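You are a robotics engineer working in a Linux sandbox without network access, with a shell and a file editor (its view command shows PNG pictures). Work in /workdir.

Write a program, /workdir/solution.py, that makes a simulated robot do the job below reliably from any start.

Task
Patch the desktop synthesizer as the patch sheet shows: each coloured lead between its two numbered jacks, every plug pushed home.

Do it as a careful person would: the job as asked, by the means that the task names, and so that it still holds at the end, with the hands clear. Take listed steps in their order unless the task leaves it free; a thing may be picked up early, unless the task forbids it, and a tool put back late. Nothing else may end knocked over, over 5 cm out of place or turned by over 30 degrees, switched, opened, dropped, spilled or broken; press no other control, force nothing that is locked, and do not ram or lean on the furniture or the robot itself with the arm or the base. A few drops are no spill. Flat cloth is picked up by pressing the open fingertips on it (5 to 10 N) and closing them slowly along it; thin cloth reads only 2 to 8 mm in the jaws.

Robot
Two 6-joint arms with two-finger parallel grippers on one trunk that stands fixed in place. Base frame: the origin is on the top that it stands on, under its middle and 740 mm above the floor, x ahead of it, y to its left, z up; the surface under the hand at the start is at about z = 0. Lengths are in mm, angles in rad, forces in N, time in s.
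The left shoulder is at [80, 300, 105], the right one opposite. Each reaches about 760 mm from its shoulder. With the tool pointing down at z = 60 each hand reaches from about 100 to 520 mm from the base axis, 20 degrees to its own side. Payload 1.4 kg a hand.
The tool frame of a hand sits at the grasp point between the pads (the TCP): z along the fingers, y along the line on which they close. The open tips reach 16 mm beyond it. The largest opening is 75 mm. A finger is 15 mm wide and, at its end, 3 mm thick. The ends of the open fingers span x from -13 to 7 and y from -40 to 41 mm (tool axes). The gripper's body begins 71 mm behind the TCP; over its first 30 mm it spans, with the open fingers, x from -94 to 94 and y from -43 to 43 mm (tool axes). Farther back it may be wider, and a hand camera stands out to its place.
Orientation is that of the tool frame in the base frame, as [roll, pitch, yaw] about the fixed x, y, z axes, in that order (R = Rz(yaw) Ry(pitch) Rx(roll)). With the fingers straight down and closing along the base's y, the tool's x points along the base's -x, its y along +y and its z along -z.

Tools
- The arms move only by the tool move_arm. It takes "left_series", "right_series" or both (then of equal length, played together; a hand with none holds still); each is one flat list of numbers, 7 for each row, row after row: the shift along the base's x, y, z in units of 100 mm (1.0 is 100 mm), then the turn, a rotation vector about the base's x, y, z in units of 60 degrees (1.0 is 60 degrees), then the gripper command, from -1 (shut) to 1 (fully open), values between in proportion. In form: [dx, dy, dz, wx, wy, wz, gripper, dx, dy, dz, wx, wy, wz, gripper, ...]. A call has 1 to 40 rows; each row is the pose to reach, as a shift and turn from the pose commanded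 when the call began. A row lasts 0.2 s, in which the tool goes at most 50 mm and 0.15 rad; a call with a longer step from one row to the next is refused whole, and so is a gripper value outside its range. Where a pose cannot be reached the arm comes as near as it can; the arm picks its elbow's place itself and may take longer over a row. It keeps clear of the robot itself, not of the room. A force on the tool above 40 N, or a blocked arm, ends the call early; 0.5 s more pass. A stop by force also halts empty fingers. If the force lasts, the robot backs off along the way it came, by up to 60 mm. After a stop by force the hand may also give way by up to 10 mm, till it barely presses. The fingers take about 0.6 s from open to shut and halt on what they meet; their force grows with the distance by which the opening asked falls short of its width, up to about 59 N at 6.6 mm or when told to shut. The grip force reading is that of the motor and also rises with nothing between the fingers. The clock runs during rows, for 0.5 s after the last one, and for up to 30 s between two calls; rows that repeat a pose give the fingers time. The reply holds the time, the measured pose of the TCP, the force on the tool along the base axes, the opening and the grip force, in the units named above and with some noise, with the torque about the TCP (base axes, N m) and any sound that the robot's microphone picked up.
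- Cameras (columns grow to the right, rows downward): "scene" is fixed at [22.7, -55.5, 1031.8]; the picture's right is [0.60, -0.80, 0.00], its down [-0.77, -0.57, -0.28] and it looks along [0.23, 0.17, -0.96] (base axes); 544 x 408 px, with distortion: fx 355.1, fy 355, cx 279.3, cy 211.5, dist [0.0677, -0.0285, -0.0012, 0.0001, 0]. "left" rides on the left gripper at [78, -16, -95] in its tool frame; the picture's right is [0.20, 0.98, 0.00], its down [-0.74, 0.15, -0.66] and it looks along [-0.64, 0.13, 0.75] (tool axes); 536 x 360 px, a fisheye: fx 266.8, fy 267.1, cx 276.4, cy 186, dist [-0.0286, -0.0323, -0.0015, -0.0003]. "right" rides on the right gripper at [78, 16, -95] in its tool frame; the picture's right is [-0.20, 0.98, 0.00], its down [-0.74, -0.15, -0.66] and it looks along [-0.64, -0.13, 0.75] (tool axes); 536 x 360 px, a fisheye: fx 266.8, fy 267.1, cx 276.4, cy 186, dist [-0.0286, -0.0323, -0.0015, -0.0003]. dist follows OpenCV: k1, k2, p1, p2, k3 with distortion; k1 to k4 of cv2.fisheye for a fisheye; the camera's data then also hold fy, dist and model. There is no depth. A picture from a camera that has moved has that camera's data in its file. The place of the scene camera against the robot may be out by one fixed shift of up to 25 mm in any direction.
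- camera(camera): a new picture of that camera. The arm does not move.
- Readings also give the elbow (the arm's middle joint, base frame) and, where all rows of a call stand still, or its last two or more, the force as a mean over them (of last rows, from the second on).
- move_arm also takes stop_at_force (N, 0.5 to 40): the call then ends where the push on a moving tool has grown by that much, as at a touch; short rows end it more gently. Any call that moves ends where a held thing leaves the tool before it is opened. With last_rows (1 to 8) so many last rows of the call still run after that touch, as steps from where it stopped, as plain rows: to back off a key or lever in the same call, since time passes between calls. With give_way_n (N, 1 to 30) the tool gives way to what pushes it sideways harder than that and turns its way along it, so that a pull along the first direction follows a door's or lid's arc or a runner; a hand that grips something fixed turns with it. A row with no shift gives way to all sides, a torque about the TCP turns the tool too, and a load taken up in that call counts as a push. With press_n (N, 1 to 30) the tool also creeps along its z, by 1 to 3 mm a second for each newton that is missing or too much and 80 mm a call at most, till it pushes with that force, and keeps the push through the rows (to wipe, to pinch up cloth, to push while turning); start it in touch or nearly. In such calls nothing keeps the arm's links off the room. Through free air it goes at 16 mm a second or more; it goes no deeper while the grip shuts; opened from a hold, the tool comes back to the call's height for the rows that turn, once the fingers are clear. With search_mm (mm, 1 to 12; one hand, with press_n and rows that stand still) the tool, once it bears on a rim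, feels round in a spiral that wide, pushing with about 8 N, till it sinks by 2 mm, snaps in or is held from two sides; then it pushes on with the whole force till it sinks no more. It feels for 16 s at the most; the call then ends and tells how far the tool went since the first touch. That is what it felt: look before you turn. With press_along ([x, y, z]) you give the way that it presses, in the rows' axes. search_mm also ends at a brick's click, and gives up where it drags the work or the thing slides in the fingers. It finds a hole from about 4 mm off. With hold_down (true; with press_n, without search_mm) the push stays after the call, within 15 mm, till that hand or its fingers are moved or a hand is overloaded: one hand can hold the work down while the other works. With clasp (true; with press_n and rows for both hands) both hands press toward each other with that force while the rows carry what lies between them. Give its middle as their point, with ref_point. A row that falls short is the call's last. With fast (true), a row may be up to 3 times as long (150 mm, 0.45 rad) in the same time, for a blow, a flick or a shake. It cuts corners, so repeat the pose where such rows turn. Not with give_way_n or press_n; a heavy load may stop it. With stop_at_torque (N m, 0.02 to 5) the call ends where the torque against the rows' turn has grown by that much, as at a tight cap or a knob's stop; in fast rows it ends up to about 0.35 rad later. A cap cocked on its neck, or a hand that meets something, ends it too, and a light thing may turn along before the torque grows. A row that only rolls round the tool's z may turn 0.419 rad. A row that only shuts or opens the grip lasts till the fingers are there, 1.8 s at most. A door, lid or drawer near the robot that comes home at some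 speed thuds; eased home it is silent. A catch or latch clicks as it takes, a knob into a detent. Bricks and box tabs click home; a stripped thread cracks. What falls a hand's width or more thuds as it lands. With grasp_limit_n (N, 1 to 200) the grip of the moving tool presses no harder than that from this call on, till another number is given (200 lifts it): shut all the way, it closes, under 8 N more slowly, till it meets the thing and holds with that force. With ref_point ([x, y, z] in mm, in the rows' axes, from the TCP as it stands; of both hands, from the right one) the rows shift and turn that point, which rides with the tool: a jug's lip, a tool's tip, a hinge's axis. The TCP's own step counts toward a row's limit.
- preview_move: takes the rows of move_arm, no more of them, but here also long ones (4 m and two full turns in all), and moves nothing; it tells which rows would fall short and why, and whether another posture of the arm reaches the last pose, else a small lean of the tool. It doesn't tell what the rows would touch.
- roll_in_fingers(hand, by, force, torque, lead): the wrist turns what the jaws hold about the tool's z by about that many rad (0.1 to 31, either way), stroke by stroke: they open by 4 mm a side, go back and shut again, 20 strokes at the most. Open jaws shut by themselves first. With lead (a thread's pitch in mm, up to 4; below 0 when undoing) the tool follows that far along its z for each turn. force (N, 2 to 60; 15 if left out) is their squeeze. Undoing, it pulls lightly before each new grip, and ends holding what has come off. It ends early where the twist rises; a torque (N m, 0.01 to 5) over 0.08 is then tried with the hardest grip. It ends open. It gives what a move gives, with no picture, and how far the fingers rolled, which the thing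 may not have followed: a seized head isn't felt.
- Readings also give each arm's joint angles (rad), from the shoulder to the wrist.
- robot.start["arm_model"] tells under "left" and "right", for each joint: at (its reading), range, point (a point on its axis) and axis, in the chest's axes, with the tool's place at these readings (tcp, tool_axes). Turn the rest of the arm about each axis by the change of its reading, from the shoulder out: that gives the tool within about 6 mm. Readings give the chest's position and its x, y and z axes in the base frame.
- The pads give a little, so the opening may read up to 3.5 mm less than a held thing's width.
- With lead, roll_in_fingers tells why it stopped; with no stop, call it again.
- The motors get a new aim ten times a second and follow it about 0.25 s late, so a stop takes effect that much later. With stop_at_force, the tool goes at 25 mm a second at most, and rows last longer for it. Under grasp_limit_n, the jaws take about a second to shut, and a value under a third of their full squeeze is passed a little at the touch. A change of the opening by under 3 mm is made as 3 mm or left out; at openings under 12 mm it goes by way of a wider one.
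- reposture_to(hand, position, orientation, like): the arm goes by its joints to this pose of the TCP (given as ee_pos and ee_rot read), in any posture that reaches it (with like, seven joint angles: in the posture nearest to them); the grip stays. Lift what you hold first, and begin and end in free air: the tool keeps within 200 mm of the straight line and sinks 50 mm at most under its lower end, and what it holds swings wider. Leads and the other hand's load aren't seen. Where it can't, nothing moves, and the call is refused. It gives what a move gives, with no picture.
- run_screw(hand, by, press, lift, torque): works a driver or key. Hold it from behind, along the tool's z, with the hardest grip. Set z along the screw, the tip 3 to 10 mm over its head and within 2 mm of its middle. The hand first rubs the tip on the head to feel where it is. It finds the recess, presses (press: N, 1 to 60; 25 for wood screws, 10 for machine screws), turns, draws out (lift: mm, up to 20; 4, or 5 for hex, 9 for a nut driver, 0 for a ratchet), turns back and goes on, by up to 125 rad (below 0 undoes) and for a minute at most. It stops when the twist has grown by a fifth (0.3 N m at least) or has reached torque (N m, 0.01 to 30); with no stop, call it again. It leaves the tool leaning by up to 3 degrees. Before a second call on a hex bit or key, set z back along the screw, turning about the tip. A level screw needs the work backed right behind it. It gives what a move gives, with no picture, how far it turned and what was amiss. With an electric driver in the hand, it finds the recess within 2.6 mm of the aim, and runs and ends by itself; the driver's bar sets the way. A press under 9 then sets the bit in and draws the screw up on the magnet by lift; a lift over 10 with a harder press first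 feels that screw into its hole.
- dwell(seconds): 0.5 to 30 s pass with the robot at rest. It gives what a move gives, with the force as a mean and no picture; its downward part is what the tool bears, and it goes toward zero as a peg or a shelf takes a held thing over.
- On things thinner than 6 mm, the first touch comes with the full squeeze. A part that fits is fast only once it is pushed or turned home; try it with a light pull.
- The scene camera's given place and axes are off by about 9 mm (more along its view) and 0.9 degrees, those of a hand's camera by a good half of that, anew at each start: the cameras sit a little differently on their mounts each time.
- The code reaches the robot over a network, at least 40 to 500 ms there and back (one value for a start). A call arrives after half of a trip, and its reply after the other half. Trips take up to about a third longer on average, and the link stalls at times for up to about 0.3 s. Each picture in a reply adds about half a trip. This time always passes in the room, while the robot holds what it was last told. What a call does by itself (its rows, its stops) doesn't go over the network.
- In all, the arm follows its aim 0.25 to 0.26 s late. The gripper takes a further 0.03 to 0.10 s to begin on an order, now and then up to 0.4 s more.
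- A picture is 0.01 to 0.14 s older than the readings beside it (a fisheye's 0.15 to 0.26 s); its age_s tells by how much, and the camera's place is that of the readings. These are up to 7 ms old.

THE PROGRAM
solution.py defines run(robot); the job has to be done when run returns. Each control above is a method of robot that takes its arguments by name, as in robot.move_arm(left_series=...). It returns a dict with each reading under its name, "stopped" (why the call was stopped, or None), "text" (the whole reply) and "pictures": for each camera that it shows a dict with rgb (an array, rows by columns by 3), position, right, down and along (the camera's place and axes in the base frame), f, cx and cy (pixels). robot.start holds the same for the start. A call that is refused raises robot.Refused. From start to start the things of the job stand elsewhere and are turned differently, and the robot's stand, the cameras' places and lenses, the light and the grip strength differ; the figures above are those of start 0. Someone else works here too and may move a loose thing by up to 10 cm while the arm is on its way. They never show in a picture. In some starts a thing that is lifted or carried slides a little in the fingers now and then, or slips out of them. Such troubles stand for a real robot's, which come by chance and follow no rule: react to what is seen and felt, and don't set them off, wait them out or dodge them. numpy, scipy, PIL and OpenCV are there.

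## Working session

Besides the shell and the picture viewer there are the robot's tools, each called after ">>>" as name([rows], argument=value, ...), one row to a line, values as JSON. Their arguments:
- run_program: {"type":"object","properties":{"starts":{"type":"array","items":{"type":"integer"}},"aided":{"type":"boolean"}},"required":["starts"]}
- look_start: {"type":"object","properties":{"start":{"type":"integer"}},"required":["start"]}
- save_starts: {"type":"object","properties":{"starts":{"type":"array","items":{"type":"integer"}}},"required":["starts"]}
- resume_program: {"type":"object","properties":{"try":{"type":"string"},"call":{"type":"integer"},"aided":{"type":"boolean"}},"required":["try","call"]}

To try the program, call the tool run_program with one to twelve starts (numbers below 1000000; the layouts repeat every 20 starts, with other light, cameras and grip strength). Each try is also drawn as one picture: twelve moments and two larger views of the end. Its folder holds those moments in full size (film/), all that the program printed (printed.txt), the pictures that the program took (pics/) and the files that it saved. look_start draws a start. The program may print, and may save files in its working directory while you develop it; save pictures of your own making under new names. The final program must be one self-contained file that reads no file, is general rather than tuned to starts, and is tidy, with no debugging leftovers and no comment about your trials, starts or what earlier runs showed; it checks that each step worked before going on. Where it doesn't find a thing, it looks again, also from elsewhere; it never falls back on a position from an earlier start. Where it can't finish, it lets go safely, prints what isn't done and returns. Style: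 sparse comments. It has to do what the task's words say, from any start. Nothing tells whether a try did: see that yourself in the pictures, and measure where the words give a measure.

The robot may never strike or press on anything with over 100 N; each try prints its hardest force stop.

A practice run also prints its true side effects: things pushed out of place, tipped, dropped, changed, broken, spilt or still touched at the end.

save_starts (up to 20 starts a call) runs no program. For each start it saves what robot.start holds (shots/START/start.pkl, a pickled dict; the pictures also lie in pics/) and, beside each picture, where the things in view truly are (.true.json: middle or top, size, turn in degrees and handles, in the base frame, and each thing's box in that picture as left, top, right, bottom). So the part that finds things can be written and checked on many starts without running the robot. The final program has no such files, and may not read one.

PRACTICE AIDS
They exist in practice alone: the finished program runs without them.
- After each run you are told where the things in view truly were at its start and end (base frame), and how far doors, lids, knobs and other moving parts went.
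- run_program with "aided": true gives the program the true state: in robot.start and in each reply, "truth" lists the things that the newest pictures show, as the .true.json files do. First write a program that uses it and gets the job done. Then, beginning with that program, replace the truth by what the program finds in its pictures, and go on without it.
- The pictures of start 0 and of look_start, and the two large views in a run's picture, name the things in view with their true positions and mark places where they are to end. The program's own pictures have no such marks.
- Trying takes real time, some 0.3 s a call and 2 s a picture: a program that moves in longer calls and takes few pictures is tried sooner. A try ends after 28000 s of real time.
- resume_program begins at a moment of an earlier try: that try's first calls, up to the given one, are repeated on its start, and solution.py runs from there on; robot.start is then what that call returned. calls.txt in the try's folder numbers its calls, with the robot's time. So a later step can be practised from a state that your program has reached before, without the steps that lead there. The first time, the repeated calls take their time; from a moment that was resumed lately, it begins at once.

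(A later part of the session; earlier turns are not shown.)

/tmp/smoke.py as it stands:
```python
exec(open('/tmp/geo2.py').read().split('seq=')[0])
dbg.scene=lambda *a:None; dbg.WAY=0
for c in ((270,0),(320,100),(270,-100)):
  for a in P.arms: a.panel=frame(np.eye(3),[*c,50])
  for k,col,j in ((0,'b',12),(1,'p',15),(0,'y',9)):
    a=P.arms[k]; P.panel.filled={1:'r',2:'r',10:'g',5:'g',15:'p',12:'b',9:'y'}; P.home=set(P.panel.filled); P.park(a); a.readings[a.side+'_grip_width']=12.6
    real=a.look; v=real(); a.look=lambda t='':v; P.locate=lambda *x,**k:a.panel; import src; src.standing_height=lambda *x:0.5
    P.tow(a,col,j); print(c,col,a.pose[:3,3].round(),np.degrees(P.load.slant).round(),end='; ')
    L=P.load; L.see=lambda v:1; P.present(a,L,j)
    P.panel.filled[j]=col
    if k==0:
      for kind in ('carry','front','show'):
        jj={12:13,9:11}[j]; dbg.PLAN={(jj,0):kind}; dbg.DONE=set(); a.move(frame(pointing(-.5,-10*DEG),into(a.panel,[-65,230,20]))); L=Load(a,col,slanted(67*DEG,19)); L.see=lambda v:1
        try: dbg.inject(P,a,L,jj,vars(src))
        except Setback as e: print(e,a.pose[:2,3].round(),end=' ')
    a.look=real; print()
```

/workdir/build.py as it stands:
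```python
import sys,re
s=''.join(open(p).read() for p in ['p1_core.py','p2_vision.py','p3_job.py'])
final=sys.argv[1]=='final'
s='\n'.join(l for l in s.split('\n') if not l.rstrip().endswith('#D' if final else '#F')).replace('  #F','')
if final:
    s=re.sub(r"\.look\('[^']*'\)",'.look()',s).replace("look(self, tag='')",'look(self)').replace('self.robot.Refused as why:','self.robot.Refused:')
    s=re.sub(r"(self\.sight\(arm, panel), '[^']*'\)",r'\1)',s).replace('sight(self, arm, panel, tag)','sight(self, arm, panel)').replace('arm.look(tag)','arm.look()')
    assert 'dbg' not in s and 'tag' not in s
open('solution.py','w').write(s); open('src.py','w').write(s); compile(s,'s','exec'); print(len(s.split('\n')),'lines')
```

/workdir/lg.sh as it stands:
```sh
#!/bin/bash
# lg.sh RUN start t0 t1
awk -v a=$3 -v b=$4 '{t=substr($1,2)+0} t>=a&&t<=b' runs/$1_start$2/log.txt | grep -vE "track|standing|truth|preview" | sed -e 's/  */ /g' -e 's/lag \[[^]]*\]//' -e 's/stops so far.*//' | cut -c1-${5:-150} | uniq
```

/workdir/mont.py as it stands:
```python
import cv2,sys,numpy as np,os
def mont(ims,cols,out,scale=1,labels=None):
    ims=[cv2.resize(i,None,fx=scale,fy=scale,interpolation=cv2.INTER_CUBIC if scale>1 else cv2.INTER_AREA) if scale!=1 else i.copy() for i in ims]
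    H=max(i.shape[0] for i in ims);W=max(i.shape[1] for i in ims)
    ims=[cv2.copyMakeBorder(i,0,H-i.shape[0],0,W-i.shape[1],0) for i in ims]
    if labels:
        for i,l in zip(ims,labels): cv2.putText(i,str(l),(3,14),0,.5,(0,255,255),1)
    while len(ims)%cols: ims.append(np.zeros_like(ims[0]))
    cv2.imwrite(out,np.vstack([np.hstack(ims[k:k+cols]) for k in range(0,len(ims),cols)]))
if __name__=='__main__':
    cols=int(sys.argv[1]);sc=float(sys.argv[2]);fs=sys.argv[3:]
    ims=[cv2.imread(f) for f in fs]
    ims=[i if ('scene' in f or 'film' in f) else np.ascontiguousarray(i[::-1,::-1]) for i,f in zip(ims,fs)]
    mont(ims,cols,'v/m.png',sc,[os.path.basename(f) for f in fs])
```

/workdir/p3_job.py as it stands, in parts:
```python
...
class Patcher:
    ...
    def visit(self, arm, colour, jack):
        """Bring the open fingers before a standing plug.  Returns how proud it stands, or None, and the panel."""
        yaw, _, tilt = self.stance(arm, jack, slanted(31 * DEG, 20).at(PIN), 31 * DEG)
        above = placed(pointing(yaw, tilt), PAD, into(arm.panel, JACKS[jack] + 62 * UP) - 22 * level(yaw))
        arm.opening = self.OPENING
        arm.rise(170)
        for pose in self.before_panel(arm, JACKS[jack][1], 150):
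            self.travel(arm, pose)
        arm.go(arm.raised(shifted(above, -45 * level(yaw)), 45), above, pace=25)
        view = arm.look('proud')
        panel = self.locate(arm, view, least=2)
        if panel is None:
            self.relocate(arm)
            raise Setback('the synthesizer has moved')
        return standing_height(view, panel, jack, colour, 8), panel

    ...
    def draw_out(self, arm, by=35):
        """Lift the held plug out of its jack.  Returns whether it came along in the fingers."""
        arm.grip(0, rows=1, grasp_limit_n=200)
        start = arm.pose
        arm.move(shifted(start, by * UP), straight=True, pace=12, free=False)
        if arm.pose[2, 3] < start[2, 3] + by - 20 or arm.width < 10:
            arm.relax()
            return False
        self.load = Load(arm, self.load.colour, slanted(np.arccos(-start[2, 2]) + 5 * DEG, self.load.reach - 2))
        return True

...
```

```bash
cd /workdir && sed -i 's/slanted(31 \* DEG, 20).at(PIN), 31 \* DEG/slanted(37 * DEG, 20).at(PIN), 37 * DEG/; s/np.arccos(-start\[2, 2\]) + 5 \* DEG/np.arccos(-start[2, 2]) + 3 * DEG/' p3_job.py && python build.py dev && python /tmp/smoke.py | cut -c1-60 && ./lg.sh 022 64 298 337 150 | grep -v " mv " | head -30
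```

```text
1777 lines
(270, 0) b [229. 310. 170.] 31.0; injected carry [175. 108.]
(270, 0) p [ 229. -310.  170.] 31.0; 
(270, 0) y [229. 310. 171.] 31.0; injected carry [175. 108.]
(320, 100) b [279. 409. 172.] 31.0; injected carry [226. 209
(320, 100) p [ 279. -210.  172.] 31.0; 
(320, 100) y [279. 409. 172.] 31.0; injected carry [225. 209
(270, -100) b [229. 211. 171.] 31.0; injected carry [174.  1
(270, -100) p [ 229. -409.  171.] 31.0; 
(270, -100) y [229. 211. 171.] 31.0; injected carry [174.   
[298.0] pic 57 r arc
[298.0] arc [-14.2 -5.7 32.1] proud None lead -1.00
[301.9] SETBACK orange 7 the plug was drawn out
[301.9] stance [-16. 23.5 23.5] 2.35
[301.9] carry 1 15.00
[304.7] pic 58 r show
[304.7] held slant 33.00 side -3.80 reach 16.51 grip [-0.3 -2.5 9.6] clear 1.00 trust 1.00
[307.2] pic 59 r gauge
[307.2] gauge [ 5.9 -85.5 3.7] 13
[307.2] touched slant 31.28 reach 17.41
[307.2] stance [-8. 23.3 23.3] 2.48
[309.9] pic 60 r hover
[309.9] held slant 32.82 side -4.76 reach 16.20 grip [ 0.3 -2.3 9.3] clear 0.83 trust 0.83
[316.5] miss [0.5 1.3] 6 [-0.5 0.4]
[318.0] touch [ 0.3 -1.6 -6.2] [-0.8 -2.3 -1.6]
[321.4] pic 61 r land
[321.4] landed orange 7 [-20.2 -9.9 -21.7] across [-23.9 -8.2 -17.6] 30.02
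[321.4] touched slant 78.84 reach 10.32
[324.2] pic 62 r hover
[324.2] held slant 78.04 side 2.29 reach 16.63 grip [-0. -1.8 8.2] clear 0.86 trust 0.86
[330.3] miss [0.3 0.1] 6 [-0.3 0.1]
[331.9] touch [ 1.8 3.1 -4.8] [-0.5 -1.2 0.2]
[335.1] pic 63 r land
[335.1] landed orange 7 [ 2.1 0.2 -9.3] across [-3.2 2.2 -3.9] 4.58
[335.1] touched slant 96.71 reach 22.04
[335.1] SETBACK orange 7 the plug sits badly in the fingers
[335.1] pic 64 s setback
```

```bash
cd /workdir && ./lg.sh 022 64 297 323 150 | grep " mv " | head -24; ./lg.sh 022 65 207 220 150 | head -30; grep -n "def draw_out" -A12 old_p3_022.py
```

```text
[298.0] mv r [338.4 -5.3 89.2]  F [-2.7 -4.4 -2.5] w 13.60
[300.2] mv r [338.5 -5.1 89.5]  F [-2.2 -2. -2.2] w 12.80
[301.9] mv r [338. -5.8 121.8]  F [-3.3 -4.6 -2.4] w 12.80
[304.7] mv r [342.1 19.9 119.8]  F [-2.5 -2.4 -0.5] w 12.80
[307.2] mv r [340.9 20.5 103.5]  F [-3.5 -5. 4.1] w 12.80
[309.9] mv r [357. -0. 109.5]  F [2.7 4.1 1.4] w 12.80
[311.8] mv r [358.2 0.9 109. ]  F [-3.9 -5.3 -3.1] w 12.80
[312.6] mv r [358.7 0.6 109.6]  F [-3.2 -5.6 -2.2] w 12.80
[313.4] mv r [359. 0.4 109.6]  F [-0.8 -1.8 -0.6] w 12.80
[314.1] mv r [360.9 1.8 109.7]  F [1.5 3.2 1.7] w 12.80
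[314.9] mv r [358.9 0.1 109.4]  F [2.4 2.5 1.2] w 12.80
[315.7] mv r [359.4 -0.4 109.4]  F [-2.2 -4.3 -2.5] w 12.80
[316.5] mv r [359.7 -0.1 109.4]  F [0.5 0.6 0.5] w 12.80
[318.0] mv r [360.4 -0.1 94.9]  F [-0.8 -2.3 -1.6] w 12.80
[321.4] mv r [342.7 -4.2 79.8]  F [-0.6 -0.7 0.7] w 12.80
[208.3] mv l [320.3 105.4 77.2]  F [ 3.3 -1.8 1.2] w 13.10
[208.3] pic 39 l arc
[208.3] arc [-3.7 1. 21.2] proud 9.50 lead -0.01
[210.1] mv l [321.1 106.4 77.6]  F [ 1.6 -3.8 0.6] w 12.00
[211.9] mv l [320.9 106.7 112.1]  F [ 1.3 -0.7 -2. ] w 12.00
[211.9] SETBACK red 2 the plug was drawn out
[211.9] stance [16. 29. 29.] 1.31
[211.9] carry 1 55.00
[215.6] mv l [314.7 81.9 115.2]  F [-3.5 2.4 -2.9] w 12.00
[215.6] pic 40 l show
[215.6] held slant 39.74 side -1.05 reach 15.42 grip [-0.3 0.5 9.9] clear 0.94 trust 0.94
[218.3] mv l [313.4 81.9 89.9]  F [-2. 0.3 0.9] w 12.00
[219.9] mv l [313.1 82.2 80. ]  F [-2.2 1. 0.3] w 12.00
[219.9] pic 41 l gauge
[219.9] gauge [ 4.3 82.9 -19.2] 22
[219.9] touched slant 88.39 reach 12.99
[219.9] SETBACK red 2 the plug sits badly in the fingers
[219.9] pic 42 s setback
669:    def draw_out(self, arm):
670-        """Lift a plug that would not go in.  Returns whether it came along in the fingers."""
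671-        arm.grip(0, rows=1, grasp_limit_n=200)
672-        start = arm.pose
673-        arm.move(shifted(start, 35 * UP), straight=True, pace=12, free=False)
674-        if arm.pose[2, 3] < start[2, 3] + 15 or arm.width < 10:
675-            arm.relax()
676-            return False
677-        self.load = Load(arm, self.load.colour, slanted(np.arccos(-start[2, 2]) + 5 * DEG, self.load.reach - 2))
678-        return True
679-
680-    def retreat(self, arm):
681-        """Lift the open hand off a plug and out to the front.  Where a cord has caught on it, slacken and turn."""
```

```bash
cd /workdir && for a in "65 762 790" "67 230 260" "70 501 523" "61 1127 1160"; do echo "== $a"; ./lg.sh 022 $a 110 | grep -v "miss\|stance\|carry" | awk '!/ mv /||(++n<=7)'|head -24; done
```

```text
== 65 762 790
[762.7] mv r [ 331.6 -141. 91.7]  F [-3.4 -2.9 -1.8] w 13.60
[762.7] pic 134 r arc
[762.7] arc [-13.8 -5.6 34.3] proud None lead -1.00
[764.4] mv r [ 331.5 -140.9 91.7]  F [-2.1 -1.5 -1.5] w 12.70
[766.2] mv r [ 331. -141.3 126.5]  F [-0.6 0.2 -2.9] w 12.70
[766.2] SETBACK white 8 the plug was drawn out
[769.8] mv r [ 338.4 -155.3 118.4]  F [-3. -1.4 -0.9] w 12.70
[769.8] pic 135 r show
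[769.8] moved? 0.19 [0.89, 0.82, 0.58, 0.68, 0.78]
[769.8] held slant 39.86 side -4.93 reach 21.92 grip [ 0.6 -1. 9. ] clear 0.89 trust 0.89
[772.8] mv r [ 338.4 -155. 93.9]  F [-1.2 -1.2 0.6] w 12.70
[774.4] mv r [ 338.7 -154.8 85.8]  F [-0.2 0. 1.4] w 12.70
[774.4] pic 136 r gauge
[774.4] gauge [ -0.8 -166.6 -17.7] 22
[774.4] touched slant 71.45 reach 14.62
[777.9] mv r [ 361.7 -141.6 103.4]  F [0.3 0.4 0.8] w 12.70
[777.9] pic 137 r hover
[777.9] moved? 0.56 [0.65, 0.57, 0.64, 0.64, 0.65]
[777.9] held slant 70.87 side -1.30 reach 17.12 grip [-0.9 -1. 11.2] clear 0.56 trust 0.56
[785.5] touch [-1.4 -1.2 -6. ] [-0.8 -1.2 0.3]
[789.1] pic 138 r land
[789.1] landed white 8 [ -5. -0.1 -12.1] across [ -7.1 0.9 -10.7] 11.75
[789.1] touched slant 106.97 reach 24.44
[789.1] SETBACK white 8 the plug sits badly in the fingers
== 67 230 260
[232.1] mv l [318.1 160.5 67.2]  F [ 1.3 0.3 -0.1] w 12.60
[234.2] mv l [318.9 160.8 103.5]  F [-0.5 -0.2 -1.9] w 12.60
[234.2] SETBACK red 2 the plug was drawn out
[239.0] mv l [320.1 134.2 118.7]  F [-3.5 1.2 -1.7] w 12.60
[239.0] pic 38 l show
[239.0] held slant 30.26 side 4.17 reach 12.55 grip [0.2 1.1 9.5] clear 0.65 trust 0.88
[242.1] mv l [319.8 134.5 85.6]  F [-2.9 0.8 -0.6] w 12.60
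[244.0] mv l [318.9 134.4 77.7]  F [-1.5 0.3 0.2] w 12.60
[244.0] pic 39 l gauge
[244.0] gauge [ 3.4 87.7 -19.3] 22
[244.0] touched slant 78.59 reach 5.95
[248.2] mv l [345.9 162.6 92.8]  F [0.2 0.4 1.2] w 12.60
[248.2] pic 40 l hover
[248.2] held slant 78.81 side 0.42 reach 7.23 grip [-0.3 2.1 9.1] clear 0.93 trust 0.97
[250.7] mv l [348. 159.4 93.5]  F [-0.7 -0.1 -0.5] w 12.60
[255.6] touch [ 0.1 1.3 -5.7] [-1.4 0.4 -0.1]
[259.3] pic 41 l land
[259.3] landed red 2 [-1.5 0.6 -7.7] across [-3.3 -0.2 -6.7] 6.37
[259.3] touched slant 110.09 reach 18.87
[259.3] SETBACK red 2 the plug sits badly in the fingers
[259.3] pic 42 s setback
== 70 501 523
[501.0] mv r [ 237. -162.5 99.7]  F [-1.8 -1.1 -1.6] w 13.60
[501.0] pic 78 r arc
[501.0] arc [-10.7 -5.8 40.1] proud None lead -1.00
[503.8] mv r [ 237.2 -162.4 100.3]  F [-1.1 -0.5 -1.2] w 12.60
[505.8] mv r [ 236.5 -163.1 132.8]  F [-0.8 -1.3 -2.1] w 12.60
[505.8] SETBACK orange 14 the plug was drawn out
[510.7] mv r [ 237.8 -135.3 129.9]  F [-2.4 -1.1 -0.3] w 12.60
[510.7] pic 79 r show
[510.7] moved? 0.56 [0.91, 0.78, 1.0, 1.0, 1.0]
[510.7] held slant 67.70 side -0.82 reach 19.51 grip [ 2.6 -0.9 2.5] clear 1.00 trust 1.00
[517.2] mv r [ 250.2 -138.1 118.2]  F [-1.5 4. 1.2] w 12.60
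[517.2] pic 80 r show
[517.2] held slant 67.46 side -0.94 reach 19.47 grip [ 2.5 -0.9 2.7] clear 0.96 trust 0.96
[520.3] mv r [ 250. -137.9 89.9]  F [-1.4 -1. 0.4] w 12.60
[522.2] mv r [ 250.1 -137.4 85.6]  F [-1.9 -2.3 4.3] w 12.60
[522.2] pic 81 r gauge
[522.2] gauge [-51.4 -42.2 -13.9] 22
[522.2] touched slant 100.02 reach 27.16
[522.2] SETBACK orange 14 the plug sits badly in the fingers
[522.2] pic 82 s setback
== 61 1127 1160
[1129.1] mv l [225.8 64.2 96.9]  F [-0.3 2.6 4.8] w 12.70
[1131.1] mv l [227.1 65.4 130.4]  F [ 0.8 0.3 -1.6] w 12.70
[1131.1] SETBACK yellow 11 the plug was drawn out
[1135.9] mv l [216.5 78. 116.8]  F [-1. -0.2 0.5] w 12.70
[1135.9] pic 185 l show
[1135.9] held slant 49.03 side 0.44 reach 16.72 grip [-0.8 -0.4 10.4] clear 1.00 trust 1.00
[1138.9] mv l [218. 76.9 99.8]  F [-0.4 2.4 6.7] w 12.70
[1138.9] pic 186 l gauge
[1138.9] gauge [-46.9 75.6 0.5] 13
[1138.9] touched slant 53.48 reach 15.69
[1142.4] mv l [239.7 68.3 106. ]  F [ 0.8 -2.9 0.7] w 12.70
[1142.4] pic 187 l hover
[1142.4] held slant 53.81 side -0.03 reach 16.88 grip [-1.5 -0.2 11.4] clear 1.00 trust 1.00
[1144.7] mv l [241.7 66.8 106.4]  F [-0.3 -0.3 0.6] w 12.70
[1145.7] mv l [240.3 67.9 105.6]  F [ 2. -0.7 1.6] w 12.70
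[1151.2] touch [ 0.8 0.1 -2.1] [-1.8 1.9 3. ]
[1155.0] pic 188 l land
[1155.0] landed yellow 11 [ 1.9 0.7 -1.7] across [ 0. -0.3 -0.1] 0.91
[1159.8] pic 189 l arc
[1159.8] arc [ 5.9 0.3 40.9] proud 29.00 lead -1.00
```

```bash
cd /workdir && python pk.py 022 4 1.5 crop=130,40,420,330 64:57-63 65:39-41 
```

```text
(no output)
```

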